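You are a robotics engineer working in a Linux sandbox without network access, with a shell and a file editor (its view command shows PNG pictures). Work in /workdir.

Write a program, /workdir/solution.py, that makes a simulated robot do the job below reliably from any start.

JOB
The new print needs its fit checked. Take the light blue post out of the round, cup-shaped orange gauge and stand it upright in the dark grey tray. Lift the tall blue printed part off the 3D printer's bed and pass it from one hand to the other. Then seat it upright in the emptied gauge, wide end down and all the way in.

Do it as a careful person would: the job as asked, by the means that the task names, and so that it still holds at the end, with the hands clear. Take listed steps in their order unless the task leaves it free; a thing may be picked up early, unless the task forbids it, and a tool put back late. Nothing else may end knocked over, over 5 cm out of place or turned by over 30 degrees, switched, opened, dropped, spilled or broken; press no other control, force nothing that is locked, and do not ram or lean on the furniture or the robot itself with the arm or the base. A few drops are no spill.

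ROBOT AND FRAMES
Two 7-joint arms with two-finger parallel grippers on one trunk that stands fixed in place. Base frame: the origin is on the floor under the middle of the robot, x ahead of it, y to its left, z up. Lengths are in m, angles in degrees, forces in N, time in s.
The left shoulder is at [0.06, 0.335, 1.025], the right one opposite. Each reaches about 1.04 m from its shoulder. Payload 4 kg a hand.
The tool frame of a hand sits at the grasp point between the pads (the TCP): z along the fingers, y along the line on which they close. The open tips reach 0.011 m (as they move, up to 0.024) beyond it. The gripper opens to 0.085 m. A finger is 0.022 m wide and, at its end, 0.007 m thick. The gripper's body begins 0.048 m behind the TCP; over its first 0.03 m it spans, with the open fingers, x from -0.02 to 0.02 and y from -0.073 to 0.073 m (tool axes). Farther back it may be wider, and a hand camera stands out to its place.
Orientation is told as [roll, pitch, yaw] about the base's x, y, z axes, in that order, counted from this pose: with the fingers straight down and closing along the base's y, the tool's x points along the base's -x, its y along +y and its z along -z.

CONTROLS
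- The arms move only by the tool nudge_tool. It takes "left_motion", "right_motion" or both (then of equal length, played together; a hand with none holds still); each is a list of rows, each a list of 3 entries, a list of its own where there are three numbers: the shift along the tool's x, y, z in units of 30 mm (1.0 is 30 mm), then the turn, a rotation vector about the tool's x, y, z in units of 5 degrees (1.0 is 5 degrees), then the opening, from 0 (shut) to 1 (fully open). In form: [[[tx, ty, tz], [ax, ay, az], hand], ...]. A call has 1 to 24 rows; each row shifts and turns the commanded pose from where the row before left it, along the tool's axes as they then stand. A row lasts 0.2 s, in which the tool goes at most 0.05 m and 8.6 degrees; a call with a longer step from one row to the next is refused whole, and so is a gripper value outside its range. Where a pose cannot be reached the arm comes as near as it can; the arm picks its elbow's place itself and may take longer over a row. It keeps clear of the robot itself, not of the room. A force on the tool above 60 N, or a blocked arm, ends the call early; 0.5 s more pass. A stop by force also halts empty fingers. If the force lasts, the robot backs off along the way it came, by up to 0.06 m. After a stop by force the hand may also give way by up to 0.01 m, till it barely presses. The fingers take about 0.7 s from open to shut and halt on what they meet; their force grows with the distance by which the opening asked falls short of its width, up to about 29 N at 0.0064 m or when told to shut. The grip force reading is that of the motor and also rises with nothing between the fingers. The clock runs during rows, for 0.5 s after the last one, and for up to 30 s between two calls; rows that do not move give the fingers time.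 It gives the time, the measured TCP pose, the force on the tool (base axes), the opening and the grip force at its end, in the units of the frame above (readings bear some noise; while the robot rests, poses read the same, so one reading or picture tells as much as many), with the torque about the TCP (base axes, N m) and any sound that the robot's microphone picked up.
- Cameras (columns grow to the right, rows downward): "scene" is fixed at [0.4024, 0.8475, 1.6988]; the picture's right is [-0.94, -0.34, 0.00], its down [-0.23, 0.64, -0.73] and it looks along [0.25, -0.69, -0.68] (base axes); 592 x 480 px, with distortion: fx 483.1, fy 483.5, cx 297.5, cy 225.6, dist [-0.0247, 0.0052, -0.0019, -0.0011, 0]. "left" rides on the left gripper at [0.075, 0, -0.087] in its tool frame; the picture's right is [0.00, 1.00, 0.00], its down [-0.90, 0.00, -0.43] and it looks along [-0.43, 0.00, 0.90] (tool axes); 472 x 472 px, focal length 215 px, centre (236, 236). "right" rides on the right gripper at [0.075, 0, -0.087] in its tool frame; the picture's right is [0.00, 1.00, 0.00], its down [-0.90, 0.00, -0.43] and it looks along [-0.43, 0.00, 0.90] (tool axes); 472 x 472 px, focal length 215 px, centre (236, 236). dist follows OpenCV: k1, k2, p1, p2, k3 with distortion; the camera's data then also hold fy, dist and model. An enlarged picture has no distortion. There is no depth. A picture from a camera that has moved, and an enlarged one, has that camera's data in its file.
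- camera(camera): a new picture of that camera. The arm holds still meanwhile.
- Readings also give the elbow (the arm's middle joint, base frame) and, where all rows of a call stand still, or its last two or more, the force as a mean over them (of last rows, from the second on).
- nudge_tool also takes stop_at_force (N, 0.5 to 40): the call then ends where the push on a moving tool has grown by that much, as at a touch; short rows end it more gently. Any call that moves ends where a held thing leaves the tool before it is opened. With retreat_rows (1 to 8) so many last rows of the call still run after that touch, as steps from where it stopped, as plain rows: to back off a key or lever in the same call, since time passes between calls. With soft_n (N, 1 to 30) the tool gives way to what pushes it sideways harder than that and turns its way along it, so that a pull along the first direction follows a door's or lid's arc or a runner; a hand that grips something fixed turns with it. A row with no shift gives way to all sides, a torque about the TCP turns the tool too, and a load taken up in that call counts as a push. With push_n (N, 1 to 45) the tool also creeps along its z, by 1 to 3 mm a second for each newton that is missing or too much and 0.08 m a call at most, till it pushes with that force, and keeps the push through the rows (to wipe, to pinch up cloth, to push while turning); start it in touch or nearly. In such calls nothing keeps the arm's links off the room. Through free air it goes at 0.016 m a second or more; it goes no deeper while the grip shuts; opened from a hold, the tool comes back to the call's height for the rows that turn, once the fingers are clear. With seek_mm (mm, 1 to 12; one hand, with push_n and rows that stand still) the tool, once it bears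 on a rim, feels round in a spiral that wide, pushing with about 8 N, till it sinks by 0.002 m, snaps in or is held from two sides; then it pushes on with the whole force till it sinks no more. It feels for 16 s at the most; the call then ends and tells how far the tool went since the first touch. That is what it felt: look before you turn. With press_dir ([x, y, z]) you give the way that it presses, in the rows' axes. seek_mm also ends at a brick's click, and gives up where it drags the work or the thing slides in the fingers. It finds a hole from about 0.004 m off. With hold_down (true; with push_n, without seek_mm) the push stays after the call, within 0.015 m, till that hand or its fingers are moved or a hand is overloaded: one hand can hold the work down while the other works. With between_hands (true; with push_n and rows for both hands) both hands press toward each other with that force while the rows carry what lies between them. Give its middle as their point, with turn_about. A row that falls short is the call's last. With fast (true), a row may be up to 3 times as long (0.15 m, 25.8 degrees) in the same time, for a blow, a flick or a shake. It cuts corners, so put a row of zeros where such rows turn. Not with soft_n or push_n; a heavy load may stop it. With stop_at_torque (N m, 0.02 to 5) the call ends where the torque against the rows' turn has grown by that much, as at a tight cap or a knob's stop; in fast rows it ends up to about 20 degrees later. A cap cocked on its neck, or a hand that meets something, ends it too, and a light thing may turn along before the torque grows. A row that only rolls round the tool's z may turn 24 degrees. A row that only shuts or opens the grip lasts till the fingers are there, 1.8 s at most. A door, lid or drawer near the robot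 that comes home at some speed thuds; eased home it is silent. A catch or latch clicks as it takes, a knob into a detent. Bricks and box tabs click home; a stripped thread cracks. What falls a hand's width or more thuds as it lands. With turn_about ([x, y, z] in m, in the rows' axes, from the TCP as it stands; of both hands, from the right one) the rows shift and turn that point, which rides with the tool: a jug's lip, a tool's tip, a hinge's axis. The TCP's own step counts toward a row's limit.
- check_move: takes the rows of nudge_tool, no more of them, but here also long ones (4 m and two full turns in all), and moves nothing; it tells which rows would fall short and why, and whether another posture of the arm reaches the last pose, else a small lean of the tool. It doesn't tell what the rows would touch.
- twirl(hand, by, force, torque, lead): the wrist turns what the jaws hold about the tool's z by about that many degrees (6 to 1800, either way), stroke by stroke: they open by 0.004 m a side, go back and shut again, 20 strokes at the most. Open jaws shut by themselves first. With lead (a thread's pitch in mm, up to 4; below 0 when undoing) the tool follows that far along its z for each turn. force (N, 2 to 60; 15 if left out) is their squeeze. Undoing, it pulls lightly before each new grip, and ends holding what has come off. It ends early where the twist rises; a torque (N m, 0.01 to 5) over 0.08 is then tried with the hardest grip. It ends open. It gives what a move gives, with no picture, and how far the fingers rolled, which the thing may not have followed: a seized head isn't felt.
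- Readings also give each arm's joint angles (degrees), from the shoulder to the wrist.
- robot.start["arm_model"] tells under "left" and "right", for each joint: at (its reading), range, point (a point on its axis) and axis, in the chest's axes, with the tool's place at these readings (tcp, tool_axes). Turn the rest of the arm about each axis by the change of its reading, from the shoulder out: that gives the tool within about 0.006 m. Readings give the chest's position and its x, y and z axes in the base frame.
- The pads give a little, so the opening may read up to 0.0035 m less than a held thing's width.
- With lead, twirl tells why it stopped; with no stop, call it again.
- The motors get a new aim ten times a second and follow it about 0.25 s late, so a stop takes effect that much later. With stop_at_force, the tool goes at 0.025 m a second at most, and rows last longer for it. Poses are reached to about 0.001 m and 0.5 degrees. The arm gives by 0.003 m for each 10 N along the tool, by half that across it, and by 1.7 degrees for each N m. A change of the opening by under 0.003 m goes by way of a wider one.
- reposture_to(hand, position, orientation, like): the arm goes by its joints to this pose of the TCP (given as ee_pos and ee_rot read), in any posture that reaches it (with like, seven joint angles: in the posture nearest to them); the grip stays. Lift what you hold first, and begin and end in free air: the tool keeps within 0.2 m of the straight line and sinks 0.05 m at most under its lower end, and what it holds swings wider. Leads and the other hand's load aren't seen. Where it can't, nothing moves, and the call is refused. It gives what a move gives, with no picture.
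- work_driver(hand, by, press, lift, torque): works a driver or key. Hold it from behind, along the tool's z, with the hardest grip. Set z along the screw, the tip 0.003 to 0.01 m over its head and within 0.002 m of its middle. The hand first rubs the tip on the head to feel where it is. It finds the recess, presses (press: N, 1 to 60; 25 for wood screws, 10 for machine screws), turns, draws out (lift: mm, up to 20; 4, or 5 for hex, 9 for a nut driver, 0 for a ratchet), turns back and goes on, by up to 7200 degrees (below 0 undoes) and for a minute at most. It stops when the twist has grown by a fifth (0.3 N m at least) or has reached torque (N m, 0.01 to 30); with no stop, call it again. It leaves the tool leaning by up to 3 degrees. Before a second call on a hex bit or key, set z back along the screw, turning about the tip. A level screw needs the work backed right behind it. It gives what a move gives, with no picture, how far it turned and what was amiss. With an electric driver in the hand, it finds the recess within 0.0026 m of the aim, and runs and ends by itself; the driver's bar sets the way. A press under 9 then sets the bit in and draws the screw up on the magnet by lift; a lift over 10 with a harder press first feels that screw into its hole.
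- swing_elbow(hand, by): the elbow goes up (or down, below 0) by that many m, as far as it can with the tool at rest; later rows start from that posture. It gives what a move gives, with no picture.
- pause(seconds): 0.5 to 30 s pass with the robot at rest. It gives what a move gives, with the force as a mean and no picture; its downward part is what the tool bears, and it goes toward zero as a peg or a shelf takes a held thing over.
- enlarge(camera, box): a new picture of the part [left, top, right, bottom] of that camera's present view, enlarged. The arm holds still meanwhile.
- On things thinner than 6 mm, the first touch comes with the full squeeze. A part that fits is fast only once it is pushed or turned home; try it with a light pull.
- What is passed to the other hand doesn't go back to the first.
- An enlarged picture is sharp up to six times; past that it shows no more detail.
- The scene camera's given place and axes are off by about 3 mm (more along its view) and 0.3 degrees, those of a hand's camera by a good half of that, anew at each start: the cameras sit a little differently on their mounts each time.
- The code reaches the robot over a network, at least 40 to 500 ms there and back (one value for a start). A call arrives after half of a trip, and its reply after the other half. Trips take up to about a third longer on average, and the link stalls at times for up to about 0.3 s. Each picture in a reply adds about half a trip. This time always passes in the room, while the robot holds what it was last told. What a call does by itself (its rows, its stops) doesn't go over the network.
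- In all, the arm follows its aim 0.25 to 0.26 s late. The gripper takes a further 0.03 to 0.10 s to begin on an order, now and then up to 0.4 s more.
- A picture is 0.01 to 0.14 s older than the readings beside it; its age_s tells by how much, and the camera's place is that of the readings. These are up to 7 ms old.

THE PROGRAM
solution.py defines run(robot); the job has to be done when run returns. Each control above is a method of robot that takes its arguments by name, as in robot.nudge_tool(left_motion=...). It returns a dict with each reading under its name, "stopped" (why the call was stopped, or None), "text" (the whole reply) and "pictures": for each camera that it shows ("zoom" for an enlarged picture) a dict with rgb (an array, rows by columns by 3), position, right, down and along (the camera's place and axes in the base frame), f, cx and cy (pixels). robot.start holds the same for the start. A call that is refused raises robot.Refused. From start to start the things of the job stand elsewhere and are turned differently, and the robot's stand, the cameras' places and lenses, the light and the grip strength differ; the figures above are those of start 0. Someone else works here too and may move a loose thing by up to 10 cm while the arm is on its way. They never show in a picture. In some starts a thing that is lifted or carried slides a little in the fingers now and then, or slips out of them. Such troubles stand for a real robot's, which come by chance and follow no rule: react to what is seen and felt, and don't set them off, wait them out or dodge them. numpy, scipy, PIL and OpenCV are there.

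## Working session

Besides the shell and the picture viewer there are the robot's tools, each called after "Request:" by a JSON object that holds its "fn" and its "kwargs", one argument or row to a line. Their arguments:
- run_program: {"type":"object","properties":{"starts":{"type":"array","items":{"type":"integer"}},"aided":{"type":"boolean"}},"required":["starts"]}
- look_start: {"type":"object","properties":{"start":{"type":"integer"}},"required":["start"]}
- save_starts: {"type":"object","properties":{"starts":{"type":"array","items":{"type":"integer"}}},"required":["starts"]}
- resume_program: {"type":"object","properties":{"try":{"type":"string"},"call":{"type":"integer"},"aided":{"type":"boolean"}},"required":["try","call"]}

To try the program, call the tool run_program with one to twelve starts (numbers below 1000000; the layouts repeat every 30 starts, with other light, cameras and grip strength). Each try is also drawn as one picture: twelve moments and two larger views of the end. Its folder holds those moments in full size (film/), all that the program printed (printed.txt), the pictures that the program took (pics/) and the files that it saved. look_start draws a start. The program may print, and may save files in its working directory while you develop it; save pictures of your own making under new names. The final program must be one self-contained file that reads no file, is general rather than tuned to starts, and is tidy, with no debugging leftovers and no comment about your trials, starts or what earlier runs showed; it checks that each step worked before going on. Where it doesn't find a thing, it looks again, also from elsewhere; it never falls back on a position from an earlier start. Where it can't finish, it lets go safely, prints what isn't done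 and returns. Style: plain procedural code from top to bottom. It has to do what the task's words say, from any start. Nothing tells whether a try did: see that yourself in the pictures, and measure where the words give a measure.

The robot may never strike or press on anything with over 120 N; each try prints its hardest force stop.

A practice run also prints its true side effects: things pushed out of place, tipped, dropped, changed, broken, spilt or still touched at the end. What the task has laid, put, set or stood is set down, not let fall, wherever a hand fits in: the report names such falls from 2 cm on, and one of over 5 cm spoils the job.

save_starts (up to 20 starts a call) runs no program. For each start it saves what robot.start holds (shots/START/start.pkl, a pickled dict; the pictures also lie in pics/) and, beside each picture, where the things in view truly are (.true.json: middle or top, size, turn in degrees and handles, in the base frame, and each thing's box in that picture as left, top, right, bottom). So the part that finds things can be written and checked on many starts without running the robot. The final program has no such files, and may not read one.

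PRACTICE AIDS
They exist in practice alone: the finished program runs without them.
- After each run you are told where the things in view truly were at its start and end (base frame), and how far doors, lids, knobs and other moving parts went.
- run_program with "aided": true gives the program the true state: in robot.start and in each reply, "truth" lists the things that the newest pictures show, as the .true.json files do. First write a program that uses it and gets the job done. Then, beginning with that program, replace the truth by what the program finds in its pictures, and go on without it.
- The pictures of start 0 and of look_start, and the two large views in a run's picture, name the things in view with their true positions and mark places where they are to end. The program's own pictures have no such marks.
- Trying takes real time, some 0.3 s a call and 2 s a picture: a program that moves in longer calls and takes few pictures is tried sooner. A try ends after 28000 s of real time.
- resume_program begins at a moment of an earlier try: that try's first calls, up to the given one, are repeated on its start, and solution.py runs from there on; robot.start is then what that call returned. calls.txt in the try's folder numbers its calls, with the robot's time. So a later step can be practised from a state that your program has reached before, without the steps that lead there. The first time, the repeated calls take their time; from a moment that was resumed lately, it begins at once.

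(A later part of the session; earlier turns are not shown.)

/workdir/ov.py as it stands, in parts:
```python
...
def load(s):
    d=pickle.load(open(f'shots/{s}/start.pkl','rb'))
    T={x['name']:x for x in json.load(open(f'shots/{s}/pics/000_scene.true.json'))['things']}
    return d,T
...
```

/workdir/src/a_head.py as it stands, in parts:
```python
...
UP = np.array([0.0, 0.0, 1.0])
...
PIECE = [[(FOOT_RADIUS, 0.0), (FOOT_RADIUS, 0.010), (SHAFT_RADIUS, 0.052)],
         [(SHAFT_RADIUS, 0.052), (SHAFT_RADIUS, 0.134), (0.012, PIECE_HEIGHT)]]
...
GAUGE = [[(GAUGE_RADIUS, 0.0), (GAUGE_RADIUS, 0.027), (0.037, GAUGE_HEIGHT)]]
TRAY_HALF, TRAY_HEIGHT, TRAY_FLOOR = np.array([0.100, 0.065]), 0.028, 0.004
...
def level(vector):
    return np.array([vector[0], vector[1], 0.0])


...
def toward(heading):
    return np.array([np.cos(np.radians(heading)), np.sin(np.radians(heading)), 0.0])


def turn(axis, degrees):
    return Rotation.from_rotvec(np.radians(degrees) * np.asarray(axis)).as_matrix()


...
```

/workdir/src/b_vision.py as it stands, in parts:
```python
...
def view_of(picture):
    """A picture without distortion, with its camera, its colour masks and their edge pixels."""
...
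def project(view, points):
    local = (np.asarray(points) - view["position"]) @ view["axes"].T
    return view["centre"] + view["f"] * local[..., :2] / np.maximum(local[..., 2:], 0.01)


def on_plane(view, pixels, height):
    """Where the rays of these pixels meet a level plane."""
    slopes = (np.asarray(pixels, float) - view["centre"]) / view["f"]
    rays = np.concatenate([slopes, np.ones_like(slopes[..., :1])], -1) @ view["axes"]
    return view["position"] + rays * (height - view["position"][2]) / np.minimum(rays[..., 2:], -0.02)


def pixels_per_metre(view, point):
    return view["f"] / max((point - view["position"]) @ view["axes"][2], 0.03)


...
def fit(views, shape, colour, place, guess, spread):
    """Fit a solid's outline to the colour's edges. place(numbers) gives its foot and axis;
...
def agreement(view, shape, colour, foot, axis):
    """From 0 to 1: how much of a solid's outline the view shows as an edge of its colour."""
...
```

View /workdir/v/a.png

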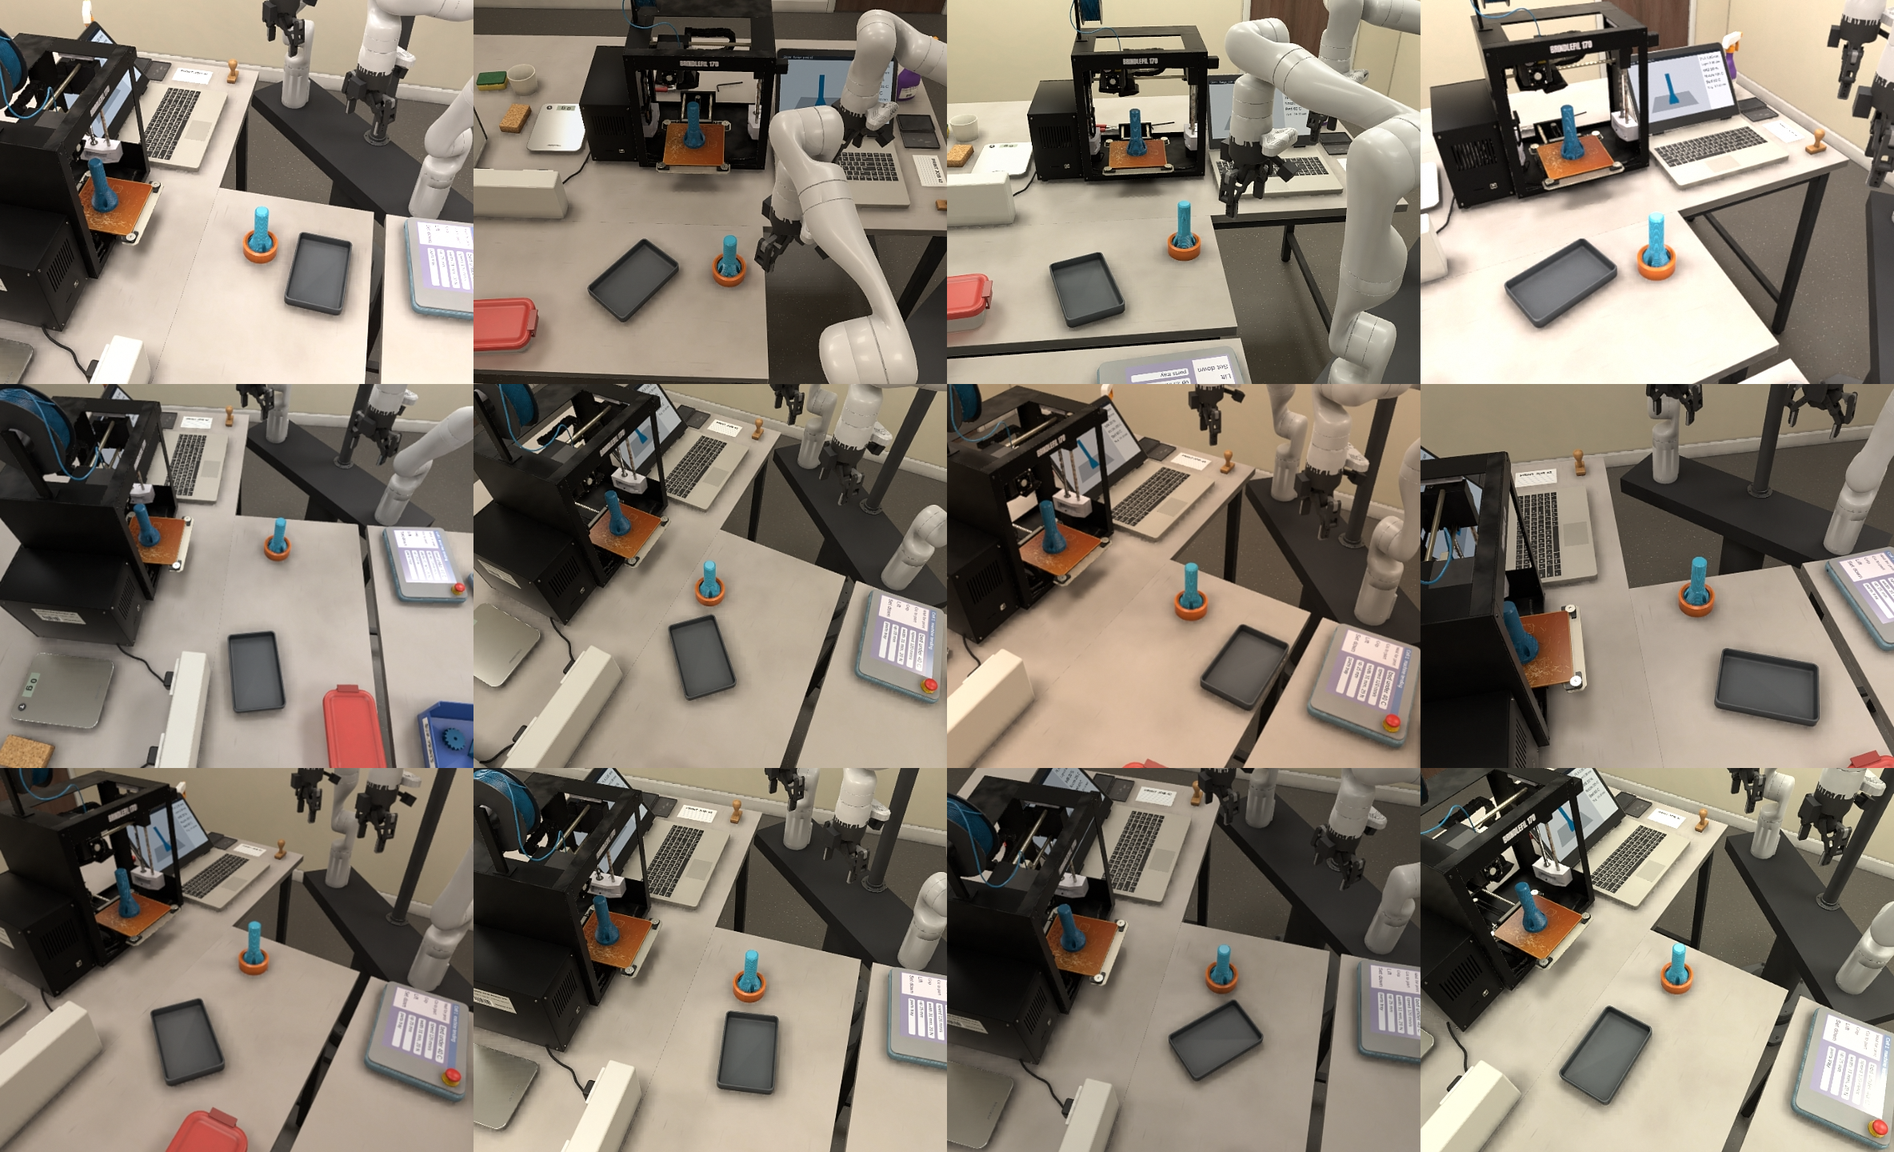

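```bash
cd /workdir; python3 - <<'E'
import pickle
log=pickle.load(open('runs/008_start13/spy.pkl','rb'))
for i,(n,k,r) in enumerate(log):
    T={t['name'].split()[-1]:t for t in r.get('truth',[])}
    print(i,n,{a:(len(b) if isinstance(b,list) else b) for a,b in k.items()},r.get('t'),r.get('left_ee_pos'),r.get('left_opening'),r.get('left_grasp_force'),r.get('stopped'),T.get('post',{}).get('centre'),T.get('post',{}).get('tilt'))
print(log[3][2].keys()); print(log[-1][2]['text']);print(log[-3][2]['text'])
log=pickle.load(open('runs/008_start14/spy.pkl','rb'))
for i,(n,k,r) in list(enumerate(log))[-16:]:
    T={t['name'].split()[-1]:t for t in r.get('truth',[])}
    print(i,n,{a:(len(b) if isinstance(b,list) else b) for a,b in k.items()},r.get('t'),r.get('right_ee_pos'),r.get('right_opening'),r.get('left_opening'),r.get('stopped'),T.get('part',{}).get('centre'),T.get('part',{}).get('tilt'))
E
grep -n "check_move" -r runs/*/calls.txt | head -3; cat runs/008_start13/printed.txt | tail -5
```

```text
0 start {} 0.0 [0.3786, 0.2616, 1.1886] 0.0851 0.1 None [0.634, 0.281, 0.975] 0
1 nudge_tool {'left_motion': 23} 5.3 [0.5539, 0.3382, 1.0499] 0.0851 0.1 None [0.634, 0.281, 0.975] 0
2 camera {'camera': 'left'} None None None None None [0.634, 0.281, 0.975] 0
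3 camera {'camera': 'scene'} None None None None None [0.634, 0.281, 0.975] 0
4 nudge_tool {'left_motion': 6} 7.7 [0.6349, 0.2803, 0.9803] 0.0851 0.2 None [0.634, 0.281, 0.975] 0
5 camera {'camera': 'left'} None None None None None [0.634, 0.281, 0.975] 0
6 nudge_tool {'left_motion': 2} 9.6 [0.6344, 0.2801, 0.9806] 0.031 29.0 None [0.634, 0.28, 0.975] 0
7 nudge_tool {'left_motion': 6} 11.5 [0.634, 0.2802, 1.0513] 0.031 28.9 None [0.632, 0.282, 1.02] 2
8 camera {'camera': 'left'} None None None None None [0.632, 0.282, 1.02] 2
9 camera {'camera': 'scene'} None None None None None [0.632, 0.282, 1.02] 2
10 nudge_tool {'left_motion': 12} 14.8 [0.8239, 0.4744, 1.0589] 0.0002 22.6 stopped in row 11 (left hand): the held thing left the tool; the commanded pose is now the measured one [0.738, 0.361, 0.969] 0
11 camera {'camera': 'left'} None None None None None [0.738, 0.361, 0.969] 0
12 camera {'camera': 'scene'} None None None None None [0.738, 0.361, 0.969] 0
dict_keys(['stopped', 'text', 'taken', 'truth', 'pictures'])
taken
t: 14.8
left_ee_pos: [0.8239, 0.4744, 1.0589]
left_ee_rot: [0.3, 54.8, 166.5]
left_contact_force: [-0.4, 0.0, -0.1]
left_torque: [-0.05, -0.07, -0.02]
left_opening: 0.0002
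left_grasp_force: 22.6
left_joint angles: [137.8, -42.8, 144.7, 73.5, -18.9, 24.2, 52.6]
left_elbow: [0.2809, 0.5126, 1.3339]
right_ee_pos: [0.373, -0.0493, 1.1885]
right_ee_rot: [0.1, 0.0, 0.0]
right_contact_force: [-0.3, 0.2, 0.4]
right_torque: [-0.02, -0.01, 0.03]
right_opening: 0.0852
right_grasp_force: 0.0
right_joint angles: [37.3, 15.8, -6.6, 61.8, 1.8, 102.4, 136.8]
right_elbow: [0.1544, -0.2647, 1.4312]
left joints allow a turn about the tool's z of: [180.0, -250.0]
chest position: [0.0, 0.0001, 1.0248]
chest axes: [[1.0, 0.0, 0.0], [0.0, 1.0, -0.0001], [0.0, 0.0001, 1.0]]
stopped in row 11 (left hand): the held thing left the tool; the commanded pose is now the measured one
31 camera {'camera': 'left'} None None None None None [0.741, 0.198, 1.077] 0
32 camera {'camera': 'scene'} None None None None None [0.741, 0.198, 1.077] 0
33 nudge_tool {'right_motion': 7} 51.3 [0.7406, 0.1984, 1.0752] 0.0851 0.0306 None [0.741, 0.198, 1.077] 0
34 camera {'camera': 'right'} None None None None None [0.741, 0.198, 1.077] 0
35 camera {'camera': 'left'} None None None None None [0.741, 0.198, 1.077] 0
36 camera {'camera': 'scene'} None None None None None [0.741, 0.198, 1.077] 0
37 nudge_tool {'right_motion': 2} 54.1 [0.7408, 0.1982, 1.0755] 0.0309 0.0306 None [0.741, 0.198, 1.077] 0
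38 nudge_tool {'left_motion': 2} 56.0 [0.7407, 0.1983, 1.0751] 0.0309 0.0851 None [0.741, 0.199, 1.077] 1
39 nudge_tool {'left_motion': 7} 58.2 [0.7405, 0.1986, 1.0749] 0.0309 0.0851 None [0.741, 0.199, 1.077] 1
40 camera {'camera': 'right'} None None None None None [0.741, 0.199, 1.077] 1
41 camera {'camera': 'left'} None None None None None [0.741, 0.199, 1.077] 1
42 camera {'camera': 'scene'} None None None None None [0.741, 0.199, 1.077] 1
43 nudge_tool {'right_motion': 6} 61.2 [0.6135, 0.2575, 1.0722] 0.0 0.0851 stopped in row 6 (right hand): the held thing left the tool; the commanded pose is now the measured one [0.793, 0.133, 0.924] 97
44 camera {'camera': 'right'} None None None None None [0.793, 0.133, 0.924] 97
45 camera {'camera': 'left'} None None None None None [0.793, 0.133, 0.924] 97
46 camera {'camera': 'scene'} None None None None None [0.793, 0.133, 0.924] 97
runs/003_start0/calls.txt:7:7 3.8 s check_move
[ 0.128 -0.418 -0.001]
[10]           orange flange gauge [0.634, 0.281, 0.915] 0 rel [-0.19  -0.193 -0.144]
[10]       err [-0.0621 -0.0626 -0.0031]
[12] LOST
```

```bash
cd /workdir; grep -n "check_move" -A0 runs/003_start0/calls.txt; cat runs/003_start0/printed.txt | cut -c1-400 | grep -n -i -B1 -A6 "fall short" | head -40; python3 - <<'E'
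from ov import *
for s in range(30):
    d,T=load(s)
    g=T.get('orange flange gauge');t=T.get('finished parts tray');p=T.get('blue printed part')
    print(s,g and g['centre'][:2],t and (t['centre'][:2],t['yaw']),p and p['centre'][:2], d['left_ee_pos'],d['right_ee_pos'])
E
```

```text
7:7 3.8 s check_move
33-dict_keys(['stopped', 'text', 't', 'left_ee_pos', 'left_ee_rot', 'left_contact_force', 'left_mean force', 'left_torque', 'left_opening', 'left_grasp_force', 'left_joint angles', 'left_elbow', 'right_ee_pos', 'right_ee_rot', 'right_contact_force', 'right_mean force', 'right_torque', 'right_opening', 'right_grasp_force', 'right_joint angles', 'right_elbow', "left joints allow a turn about the tool's
34:{'stopped': None, 'text': 'left hand would fall short: row 1 (row 1: joint 6 at its end (1 is at the shoulder); short by 0.81 m and 0.0 degrees; no clear posture reaches the last pose from here)', 'left hand would fall short': 'row 1 (row 1: joint 6 at its end (1 is at the shoulder); short by 0.81 m and 0.0 degrees; no clear posture reaches the last pose from here)', 'truth': [{'name': 'light blue
0 [0.594, 0.24] ([0.79, 0.439], -8.0) [0.917, 0.021] [0.3834, 0.2538, 1.1886] [0.3698, -0.0672, 1.2189]
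1 [0.639, 0.285] ([0.565, 0.422], 42.0) [0.917, 0.021] [0.3615, 0.2842, 1.1883] [0.3755, -0.0205, 1.2335]
2 [0.535, 0.252] ([0.678, 0.443], 96.0) [0.882, 0.056] [0.3572, 0.2895, 1.2201] [0.4578, -0.0401, 1.1885]
3 [0.569, 0.216] ([0.645, 0.478], -27.0) [0.917, 0.021] [0.3408, 0.3088, 1.1886] [0.3689, -0.0743, 1.1885]
4 [0.666, 0.242] ([0.831, 0.358], -116.0) [0.988, 0.021] [0.3121, 0.2102, 1.2288] [0.3615, -0.1048, 1.2278]
5 [0.603, 0.249] ([0.913, 0.504], 56.0) [0.917, 0.021] [0.3469, 0.3022, 1.1885] [0.4575, -0.047, 1.1889]
6 [0.721, 0.269] ([0.803, 0.445], -92.0) [0.917, 0.021] [0.3897, 0.244, 1.1884] [0.3659, -0.0883, 1.1885]
7 [0.605, 0.322] ([0.537, 0.539], -137.0) [0.917, 0.091] [0.355, 0.4115, 1.1885] [0.4577, -0.0424, 1.1886]
8 [0.631, 0.136] ([0.745, 0.371], 112.0) [0.988, -0.05] [0.306, 0.2192, 1.2348] [0.3597, -0.1101, 1.1886]
9 [0.631, 0.277] ([0.852, 0.491], -85.0) [0.952, 0.056] [0.3071, 0.2171, 1.2092] [0.3724, -0.0528, 1.1885]
10 [0.64, 0.286] ([0.738, 0.45], 54.0) [0.917, 0.021] [0.3853, 0.251, 1.1885] [0.3755, -0.0217, 1.2166]
11 [0.621, 0.267] ([0.729, 0.408], -179.0) [0.917, 0.021] [0.353, 0.2953, 1.1887] [0.459, -0.0226, 1.1889]
12 [0.625, 0.271] ([0.839, 0.424], 45.0) [0.952, 0.056] [0.3076, 0.2174, 1.2264] [0.3762, -0.0142, 1.2182]
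13 [0.634, 0.281] ([0.886, 0.537], -51.0) [0.952, 0.056] [0.3786, 0.2616, 1.1886] [0.373, -0.0495, 1.1885]
14 [0.613, 0.259] ([0.885, 0.551], 34.0) [0.917, 0.021] [0.3334, 0.3169, 1.1883] [0.4594, -0.0155, 1.1888]
15 [0.523, 0.24] ([0.554, 0.447], -137.0) [0.882, 0.056] [0.2978, 0.2298, 1.2329] [0.4595, -0.008, 1.1889]
16 [0.535, 0.252] ([0.797, 0.49], 122.0) [0.882, 0.056] [0.3228, 0.3278, 1.2251] [0.4583, -0.0366, 1.1885]
17 [0.594, 0.24] ([0.681, 0.544], 175.0) [0.917, 0.021] [0.345, 0.3039, 1.1885] [0.3718, -0.0555, 1.2244]
18 [0.564, 0.211] ([0.707, 0.442], 148.0) [0.917, 0.021] [0.3455, 0.3033, 1.2168] [0.4585, -0.0308, 1.1888]
19 [0.655, 0.23] ([0.691, 0.535], 67.0) [0.988, 0.021] [0.3543, 0.2929, 1.2244] [0.3688, -0.0742, 1.1885]
20 [0.596, 0.172] ([0.745, 0.289], 65.0) [0.952, -0.015] [0.3854, 0.2507, 1.1885] [0.3562, -0.121, 1.2107]
21 [0.687, 0.262] ([0.781, 0.497], -68.0) [0.988, 0.021] [0.3738, 0.2681, 1.1884] [0.3707, -0.0641, 1.1885]
22 [0.615, 0.191] ([0.859, 0.368], -52.0) [0.952, -0.015] [0.3145, 0.2062, 1.2328] [0.3717, -0.0577, 1.1886]
23 [0.581, 0.156] ([0.739, 0.347], -72.0) [0.952, -0.015] [0.3179, 0.2012, 1.2178] [0.369, -0.0727, 1.1885]
24 [0.729, 0.261] ([0.887, 0.343], 62.0) [0.952, -0.015] [0.3142, 0.2069, 1.2286] [0.3692, -0.0716, 1.1883]
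25 [0.564, 0.281] ([0.842, 0.581], 56.0) [0.882, 0.056] [0.2782, 0.2533, 1.2548] [0.4583, -0.0346, 1.1885]
26 [0.615, 0.261] ([0.698, 0.504], -154.0) [0.917, 0.021] [0.275, 0.2567, 1.2552] [0.3732, -0.0482, 1.2481]
27 [0.709, 0.281] ([0.67, 0.493], -90.0) [0.917, 0.021] [0.3077, 0.2163, 1.2151] [0.4589, -0.0235, 1.1889]
28 [0.607, 0.182] ([0.673, 0.353], 124.0) [0.952, -0.015] [0.3294, 0.1816, 1.2317] [0.3619, -0.1027, 1.1887]
29 [0.682, 0.328] ([0.796, 0.575], -16.0) [0.952, 0.056] [0.3739, 0.3946, 1.1886] [0.3708, -0.0632, 1.1886]
```

```bash
cd /workdir; sed -i 's/^TRAY_HALF.*/&\nBENCH, BED = 0.900, 0.989/' src/a_head.py
cat > src/c_find.py <<'E'

def best_agreement(views, shape, colour, foot, axis):
    return max(agreement(view, shape, colour, foot, axis) for view in views)


def upright_things(views, shape, colour, floor, near, within):
    """Upright things of that shape on a floor, as (agreement, foot), the best first."""
    height = shape[-1][-1][1]
    seeds = [near]
    for view in views:
        for blob in view[colour + " blobs"]:
            seed = on_plane(view, blob.mean(0), floor + 0.45 * height)
            size = np.hypot(*np.ptp(blob, axis=0)) / pixels_per_metre(view, seed)
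            if 0.04 < size < 0.25 and all(np.linalg.norm(level(seed - other)) > 0.012 for other in seeds):
                seeds.append(seed)
    things = []
    for seed in seeds:
        if np.linalg.norm(level(seed - near)) < within:
            foot, _ = fit(views, shape, colour, lambda numbers: (numbers, UP), [*seed[:2], floor], [0.02, 0.02, 0.0005])
            if abs(foot[2] - floor) < 0.008:
                things.append((best_agreement(views, shape, colour, foot, UP), foot))
    return sorted(things, key=lambda thing: -thing[0])


def top_view(view, centre, half_size, cell):
    """The view's pixel for each cell of a level square map, and whether it lies in the picture."""
    steps = np.arange(-half_size, half_size + cell / 2, cell)
    points = centre + np.stack(np.meshgrid(steps, steps, [0.0], indexing="ij"), -1)[:, :, 0]
    pixels = np.rint(project(view, points)).astype(int)
    rows, columns = view["value"].shape
    seen = (pixels >= 0).all(-1) & (pixels < [columns, rows]).all(-1) & ((points - view["position"]) @ view["axes"][2] > 0.02)
    return points, (np.clip(pixels[..., 1], 0, rows - 1), np.clip(pixels[..., 0], 0, columns - 1)), seen


def in_tray_axes(offsets, heading):
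    return np.stack([offsets @ toward(heading), offsets @ toward(heading + 90)], -1)


def tray_in(view, near, within):
    """The best match of a dark grey rectangle on the pale bench, as (score, centre, heading)."""
    cell = 0.005
    points, pixels, seen = top_view(view, level(near) + (BENCH + TRAY_HEIGHT / 2) * UP, within + 0.16, cell)
    if seen.sum() < 1500:
        return 0.0, near, 0.0
    value, plain = view["value"][pixels], seen & (view["saturation"][pixels] < 95)
    brightness = value / max(np.percentile(value[seen], 80), 1)
    grey = (plain & (brightness > 0.2) & (brightness < 0.68)).astype(np.float32)
    pale = (plain & (brightness > 0.72)).astype(np.float32)
    steps = np.arange(-32, 33) * cell
    offsets = np.stack(np.meshgrid(steps, steps, [0.0], indexing="ij"), -1)[:, :, 0]
    best = (0.0, near, 0.0)
    for heading in range(0, 180, 5):
        beyond = (np.abs(in_tray_axes(offsets, heading)) - TRAY_HALF).max(-1)
        inside, around = (beyond < 0).astype(np.float32), ((beyond > 0.005) & (beyond < 0.03)).astype(np.float32)
        dark_in, pale_in, pale_around = (cv2.filter2D(image, -1, kernel / kernel.sum(), borderType=cv2.BORDER_CONSTANT)
                                         for image, kernel in ((grey, inside), (pale, inside), (pale, around)))
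        score = np.maximum(dark_in - 2 * pale_in, 0) * pale_around
        peak = np.unravel_index(score.argmax(), score.shape)
        if score[peak] > best[0]:
            best = (float(score[peak]), level(points[peak]) + BENCH * UP, heading)
    return best


def bed_in(view, part):
    """The orange bed under the part, as (score, centre, heading of one of its sides)."""
    cell = 0.002
    points, pixels, seen = top_view(view, level(part) + BED * UP, 0.18, cell)
    orange = cv2.morphologyEx(view["orange"][pixels] * seen, cv2.MORPH_OPEN, np.ones((5, 5), np.uint8)) > 0
    if orange.sum() < 1000:
        return 0.0, part, 0.0
    centre, sides, heading = cv2.minAreaRect(points[orange][:, :2].astype(np.float32))
    misfit = np.abs(np.array(sides) - 2 * BED_HALF).sum() / (2 * BED_HALF)
    return max(0.0, 1 - 2 * misfit) * orange.sum() * (cell / (2 * BED_HALF)) ** 2, np.array([*centre, BED]), heading

E
sed -i 's/^BENCH, BED = .*/BENCH, BED, BED_HALF = 0.900, 0.989, 0.085/' src/a_head.py
cat > t2.py <<'E'
import time
from ov import load
exec(open('src/a_head.py').read()+open('src/b_vision.py').read()+open('src/c_find.py').read())
mid=np.array([.7,.2,0])
for s in range(40):
    d,T=load(s);t0=time.time()
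    vs=[view_of(d['pictures'][c]) for c in ('scene','left','right')]
    g=upright_things(vs,GAUGE,'orange',BENCH,mid,.6)
    p=upright_things(vs,PIECE,'blue',BENCH+.006,g[0][1],.03)
    q=upright_things(vs,PIECE,'blue',BED,mid,.6)
    tr=[tray_in(v,mid,.45) for v in vs]
    b=bed_in(vs[0],q[0][1])
    def e(x,n): return np.round(1000*(x-T[n]['centre'])[:2]).astype(int) if n in T else None
    t=max(tr,key=lambda t:t[0])
    print(s,'g',[round(x[0],2) for x in g[:2]],e(g[0][1],'orange flange gauge'),'post',round(p[0][0],2),'part',[round(x[0],2) for x in q[:2]],e(q[0][1],'blue printed part'),'tray',[round(x[0],2) for x in tr],e(t[1],'finished parts tray'),round((t[2]-T['finished parts tray']['yaw']+90)%180-90),'bed',round(b[0],2),e(b[1],'blue printed part'),round(b[2]%90),round(time.time()-t0,1))
E
python3 t2.py
```

```text
0 g [0.88, 0.44] [3 1] post 0.76 part [0.84, 0.39] [ 8 -3] tray [0.8, 0.6, 0.48] [ 0 11] -2 bed 0.58 [-4  7] 45 1.1
1 g [0.77, 0.77] [1 1] post 0.76 part [0.84, 0.52] [ -1 -11] tray [0.83, 0.74, 0.63] [ 0 -2] -2 bed 0.55 [-5 -4] 45 1.0
2 g [0.81, 0.41] [0 1] post 0.71 part [0.96, 0.25] [ 5 -5] tray [0.76, 0.48, 0.47] [-8 -3] -1 bed 0.69 [-7  3] 45 1.1
3 g [0.86, 0.86] [1 1] post 0.75 part [0.87, 0.45] [ 4 12] tray [0.74, 0.57, 0.42] [15  7] -3 bed 0.56 [-7 22] 45 1.1
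4 g [0.85, 0.85] [ 7 -2] post 0.79 part [1.0, 0.43] [14 -9] tray [0.76, 0.49, 0.32] [ 9 -3] 1 bed 0.53 [5 0] 46 1.0
5 g [0.85, 0.48] [1 3] post 0.76 part [0.95, 0.24] [-11   3] tray [0.86, 0.35, 0.49] [-3  6] -1 bed 0.54 [-15   9] 45 1.0
6 g [0.88, 0.88] [-4  5] post 0.68 part [1.0, 0.48] [-6  2] tray [0.93, 0.47, 0.42] [-3  5] 2 bed 0.56 [-15  10] 44 0.9
7 g [0.84, 0.24] [-4  4] post 0.69 part [0.77, 0.26] [-5 -3] tray [0.54, 0.52, 0.47] [3 1] -3 bed 0.58 [-13   7] 45 1.0
8 g [0.86, 0.86] [5 3] post 0.74 part [0.49, 0.49] [-311  210] tray [0.9, 0.52, 0.39] [5 4] -2 bed 0.0 [-311  210] 0 0.9
9 g [0.83, 0.15] [-3 -4] post 0.77 part [0.97, 0.45] [-1 -8] tray [0.86, 0.42, 0.29] [-2  9] 0 bed 0.58 [-9  2] 45 1.0
10 g [0.84, 0.84] [0 1] post 0.76 part [0.71, 0.51] [-2  0] tray [0.92, 0.56, 0.47] [-3  5] 1 bed 0.58 [-7  8] 44 1.1
11 g [0.85, 0.85] [ 3 -1] post 0.77 part [0.78, 0.44] [-6  5] tray [0.79, 0.7, 0.49] [ 1 17] -6 bed 0.64 [-11  13] 45 1.1
12 g [0.88, 0.88] [2 2] post 0.77 part [1.0, 0.53] [ 5 -7] tray [0.82, 0.52, 0.45] [6 6] 5 bed 0.48 [-9  8] 45 1.0
13 g [0.84, 0.84] [5 0] post 0.78 part [0.98, 0.25] [ 6 -1] tray [0.93, 0.42, 0.4] [9 3] 1 bed 0.61 [2 5] 45 1.0
14 g [0.86, 0.86] [2 0] post 0.77 part [0.7, 0.45] [-6  8] tray [0.89, 0.37, 0.48] [ 0 14] 1 bed 0.57 [-10  16] 45 1.1
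15 g [0.86, 0.42] [-1  1] post 0.77 part [0.91, 0.48] [ 0 -8] tray [0.82, 0.75, 0.49] [ 1 -2] -3 bed 0.63 [-7 -1] 45 1.0
16 g [0.85, 0.27] [-1 -1] post 0.76 part [0.88, 0.51] [-5 -1] tray [0.92, 0.46, 0.47] [3 0] -2 bed 0.61 [-9  5] 44 1.0
17 g [0.87, 0.26] [4 1] post 0.78 part [1.0, 0.27] [ 8 -7] tray [0.8, 0.37, 0.47] [9 1] 0 bed 0.61 [2 0] 44 1.1
18 g [0.85, 0.49] [ 4 -1] post 0.74 part [0.41, 0.36] [ 1 -4] tray [0.79, 0.56, 0.48] [ 3 -2] 2 bed 0.01 [-29  29] 44 1.0
19 g [0.84, 0.84] [-3  3] post 0.75 part [0.99, 0.45] [-4 -8] tray [0.72, 0.45, 0.33] [-6 -5] 3 bed 0.44 [-12   0] 45 1.0
20 g [0.88, 0.88] [1 0] post 0.76 part [0.99, 0.49] [ 2 -7] tray [0.86, 0.66, 0.36] [5 6] 0 bed 0.6 [-7  0] 45 1.1
21 g [0.86, 0.86] [2 1] post 0.78 part [0.93, 0.43] [2 0] tray [0.78, 0.42, 0.38] [-6  8] 3 bed 0.6 [-7  7] 45 1.0
22 g [0.89, 0.89] [ 2 -1] post 0.76 part [0.87, 0.47] [ 4 -3] tray [0.79, 0.58, 0.44] [6 7] 2 bed 0.63 [-5  6] 45 1.0
23 g [0.85, 0.85] [3 0] post 0.75 part [0.9, 0.64] [4 0] tray [0.82, 0.52, 0.43] [ 6 -2] -3 bed 0.61 [-4  9] 45 1.0
24 g [0.86, 0.85] [1 1] post 0.71 part [0.97, 0.44] [1 0] tray [0.6, 0.39, 0.42] [8 2] 3 bed 0.68 [-11   7] 45 1.0
25 g [0.86, 0.46] [0 2] post 0.76 part [0.85, 0.26] [ 2 -1] tray [0.7, 0.44, 0.48] [ 3 -1] -6 bed 0.53 [-7  5] 44 1.1
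26 g [0.82, 0.58] [1 2] post 0.79 part [0.91, 0.51] [-3 -3] tray [0.8, 0.42, 0.47] [ 2 11] 4 bed 0.54 [-7  5] 45 1.0
27 g [0.81, 0.81] [-1  1] post 0.6 part [0.96, 0.46] [1 4] tray [0.9, 0.44, 0.48] [5 7] 0 bed 0.42 [-15  21] 45 1.1
28 g [0.81, 0.81] [5 1] post 0.77 part [0.85, 0.47] [7 6] tray [0.74, 0.51, 0.38] [7 7] 6 bed 0.5 [ 1 14] 45 1.1
29 g [0.83, 0.57] [-1  0] post 0.73 part [0.76, 0.45] [0 3] tray [0.86, 0.46, 0.39] [-1 -5] 1 bed 0.49 [-6  3] 44 1.0
30 g [0.88, 0.88] [ 2 -1] post 0.77 part [0.94, 0.21] [ 4 -5] tray [0.91, 0.54, 0.46] [5 1] -2 bed 0.59 [-2  2] 45 1.1
31 g [0.86, 0.74] [-5 -3] post 0.71 part [0.93, 0.41] [-3 -8] tray [0.71, 0.69, 0.42] [-10   3] -2 bed 0.59 [-15   0] 45 0.9
32 g [0.69, 0.69] [1 3] post 0.74 part [0.88, 0.52] [0 9] tray [0.85, 0.47, 0.45] [ 2 12] -1 bed 0.59 [-6 17] 44 1.2
33 g [0.88, 0.88] [0 0] post 0.75 part [0.92, 0.37] [ 0 -5] tray [0.83, 0.59, 0.47] [-10   2] -3 bed 0.57 [-11   3] 45 1.1
34 g [0.86, 0.86] [-3  1] post 0.77 part [1.0, 0.48] [-1 -7] tray [0.79, 0.46, 0.38] [-1 12] 1 bed 0.47 [-13   5] 44 1.0
35 g [0.84, 0.2] [ 0 -3] post 0.76 part [1.0, 0.44] [ 0 -9] tray [0.91, 0.35, 0.43] [ 2 -4] -1 bed 0.48 [-13   3] 44 1.0
36 g [0.86, 0.86] [-1 -2] post 0.71 part [0.63, 0.32] [-4 -6] tray [0.84, 0.44, 0.43] [2 5] -3 bed 0.58 [-7  2] 45 0.9
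37 g [0.85, 0.85] [5 6] post 0.79 part [0.95, 0.49] [3 7] tray [0.63, 0.49, 0.48] [ 3 11] -3 bed 0.64 [-3 15] 44 1.2
38 g [0.82, 0.82] [2 2] post 0.78 part [0.97, 0.51] [0 4] tray [0.87, 0.5, 0.39] [0 9] -2 bed 0.41 [-15  19] 44 0.9
39 g [0.84, 0.84] [ 2 -1] post 0.77 part [0.75, 0.32] [ 4 -3] tray [0.91, 0.43, 0.32] [ 8 -1] 0 bed 0.59 [1 3] 45 1.1
```

```bash
cd /workdir; cat > kin.py <<'E'
from ov import load
exec(open('src/a_head.py').read())
d,T=load(0)
def fk(h,q):
    m=d['arm_model'][h];p=np.array(m['tcp']);R=np.array(m['tool_axes']).T;el=np.array(m['point'][3])
    for j in range(6,-1,-1):
        Q=turn(m['axis'][j],q[j]-m['at'][j]);c=np.array(m['point'][j]);p=c+Q@(p-c);R=Q@R
        if j<3: el=c+Q@(el-c)
    return p+d['chest position'],R,el+d['chest position']
def aim(h,dip): return turn(UP,h)@turn([0,1,0],dip)@np.array([[0,0,1],[0,-1,0],[1,0,0.]])
def ik(h,p,R,q0):
    def f(q):
        a,B,_=fk(h,q);return np.r_[1000*(a-p),100*Rotation.from_matrix(B.T@R).as_rotvec(),.02*q[2]]
    return least_squares(f,q0).x
if __name__=='__main__':
  for h,poses in (('left',[([.47,.27,1.17],-25,30),([.52,.32,1.05],-40,35),([.6,.24,.98],-40,35),([.8,.45,.98],-10,35),([.917,.02,1.09],-30,10),([.72,.2,1.045],-50,10)]),('right',[([.45,-.1,1.17],45,25),([.65,.1,1.04],58,12),([.72,.2,1.01],58,12),([.6,.24,.97],47,12)])):
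    for s in (1,-1):
        q=np.array([0,0,0,100,90*s,-35,-90*s])
        for p,a,b in poses:
            q=ik(h,np.array(p),aim(a,b),q);print(h,p,q.round(),fk(h,q)[2].round(2))
        print()
E
python3 kin.py; python3 - <<'E'
import pickle
log=pickle.load(open('/workdir/runs/008_start7/spy.pkl','rb'))
for n,k,r in log:
    x=[l for l in r['text'].split('\n') if 'reach' in l or 'commanded' in l]
    if x: print(x,r['stopped'])
log=pickle.load(open('/workdir/runs/008_start6/spy.pkl','rb'))
for n,k,r in log:
    x=[l for l in r['text'].split('\n') if 'reach' in l or 'commanded' in l]
    if x: print(x,r['stopped'])
E
```

```text
left [0.47, 0.27, 1.17] [-18. -17.   0. 126. 114. -40. -96.] [-0.06  0.3   1.43]
left [0.52, 0.32, 1.05] [-30.  10.  -0. 122. 107. -54. -60.] [0.12 0.37 1.44]
left [0.6, 0.24, 0.98] [-12.  23.  -0. 120.  84. -41. -46.] [0.22 0.37 1.41]
left [0.8, 0.45, 0.98] [-19.  40.   0.  88.  93. -23. -75.] [0.31 0.42 1.35]
left [0.917, 0.02, 1.09] [ 15.  52.   0.  64.  44. -22. -39.] [0.38 0.25 1.28]
left [0.72, 0.2, 1.045] [-13.  41.   0. 100.  75. -65. -38.] [0.33 0.4  1.34]

left [0.47, 0.27, 1.17] [-18. -17.  -0. 126. -66.  40.  85.] [-0.06  0.3   1.43]
left [0.52, 0.32, 1.05] [-30.  10.   0. 122. -73.  54. 120.] [0.12 0.37 1.44]
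left [0.6, 0.24, 0.98] [-12.  23.   0. 120. -96.  41. 134.] [0.22 0.37 1.41]
left [0.8, 0.45, 0.98] [-19.  40.  -0.  88. -88.  23. 105.] [0.31 0.42 1.35]
left [0.917, 0.02, 1.09] [  15.   52.   -0.   64. -136.   22.  141.] [0.38 0.25 1.28]
left [0.72, 0.2, 1.045] [ -13.   41.    0.  100. -105.   65.  142.] [0.33 0.4  1.34]

right [0.45, -0.1, 1.17] [  9. -12.  -0. 128.  97. -32. -81.] [-0.03 -0.35  1.44]
right [0.65, 0.1, 1.04] [ 22.  39.  -0. 102.  50. -49. -29.] [ 0.31 -0.24  1.35]
right [0.72, 0.2, 1.01] [ 29.  52.   0.  79.  50. -39. -36.] [ 0.36 -0.18  1.28]
right [0.6, 0.24, 0.97] [ 46.  49.  -0.  99.   1. -46.  -1.] [ 0.28 -0.11  1.3 ]

right [0.45, -0.1, 1.17] [  9. -12.   0. 128. -83.  32.  99.] [-0.03 -0.35  1.44]
right [0.65, 0.1, 1.04] [  22.   39.   -0.  102. -130.   49.  151.] [ 0.31 -0.24  1.35]
right [0.72, 0.2, 1.01] [  29.   52.    0.   79. -130.   39.  144.] [ 0.36 -0.18  1.28]
right [0.6, 0.24, 0.97] [  46.   49.   -0.   99. -179.   46.  179.] [ 0.28 -0.11  1.3 ]

['left hand out of reach, approached as far as the arm can: row 3 (row 3: joint 7 at its end (1 is at the shoulder); short by 0.003 m and 7.0 degrees)'] None
['left hand out of reach, approached as far as the arm can: row 7 (row 7: joint 6, 7 at its end (1 is at the shoulder); short by 0.005 m and 4.0 degrees)'] None
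['left hand out of reach, approached as far as the arm can: row 1 (row 1: joint 6, 7 at its end (1 is at the shoulder); short by 0.01 m and 4.0 degrees)'] None
["stopped in row 19 (left hand): the force on the tool changed by as much as was asked; the commanded pose now lies on the row's line, as far along as the tool got"] stopped in row 19 (left hand): the force on the tool changed by as much as was asked; the commanded pose now lies on the row's line, as far along as the tool got
["stopped in row 4 (right hand): the force on the tool changed by as much as was asked; the commanded pose now lies on the row's line, as far along as the tool got"] stopped in row 4 (right hand): the force on the tool changed by as much as was asked; the commanded pose now lies on the row's line, as far along as the tool got
```

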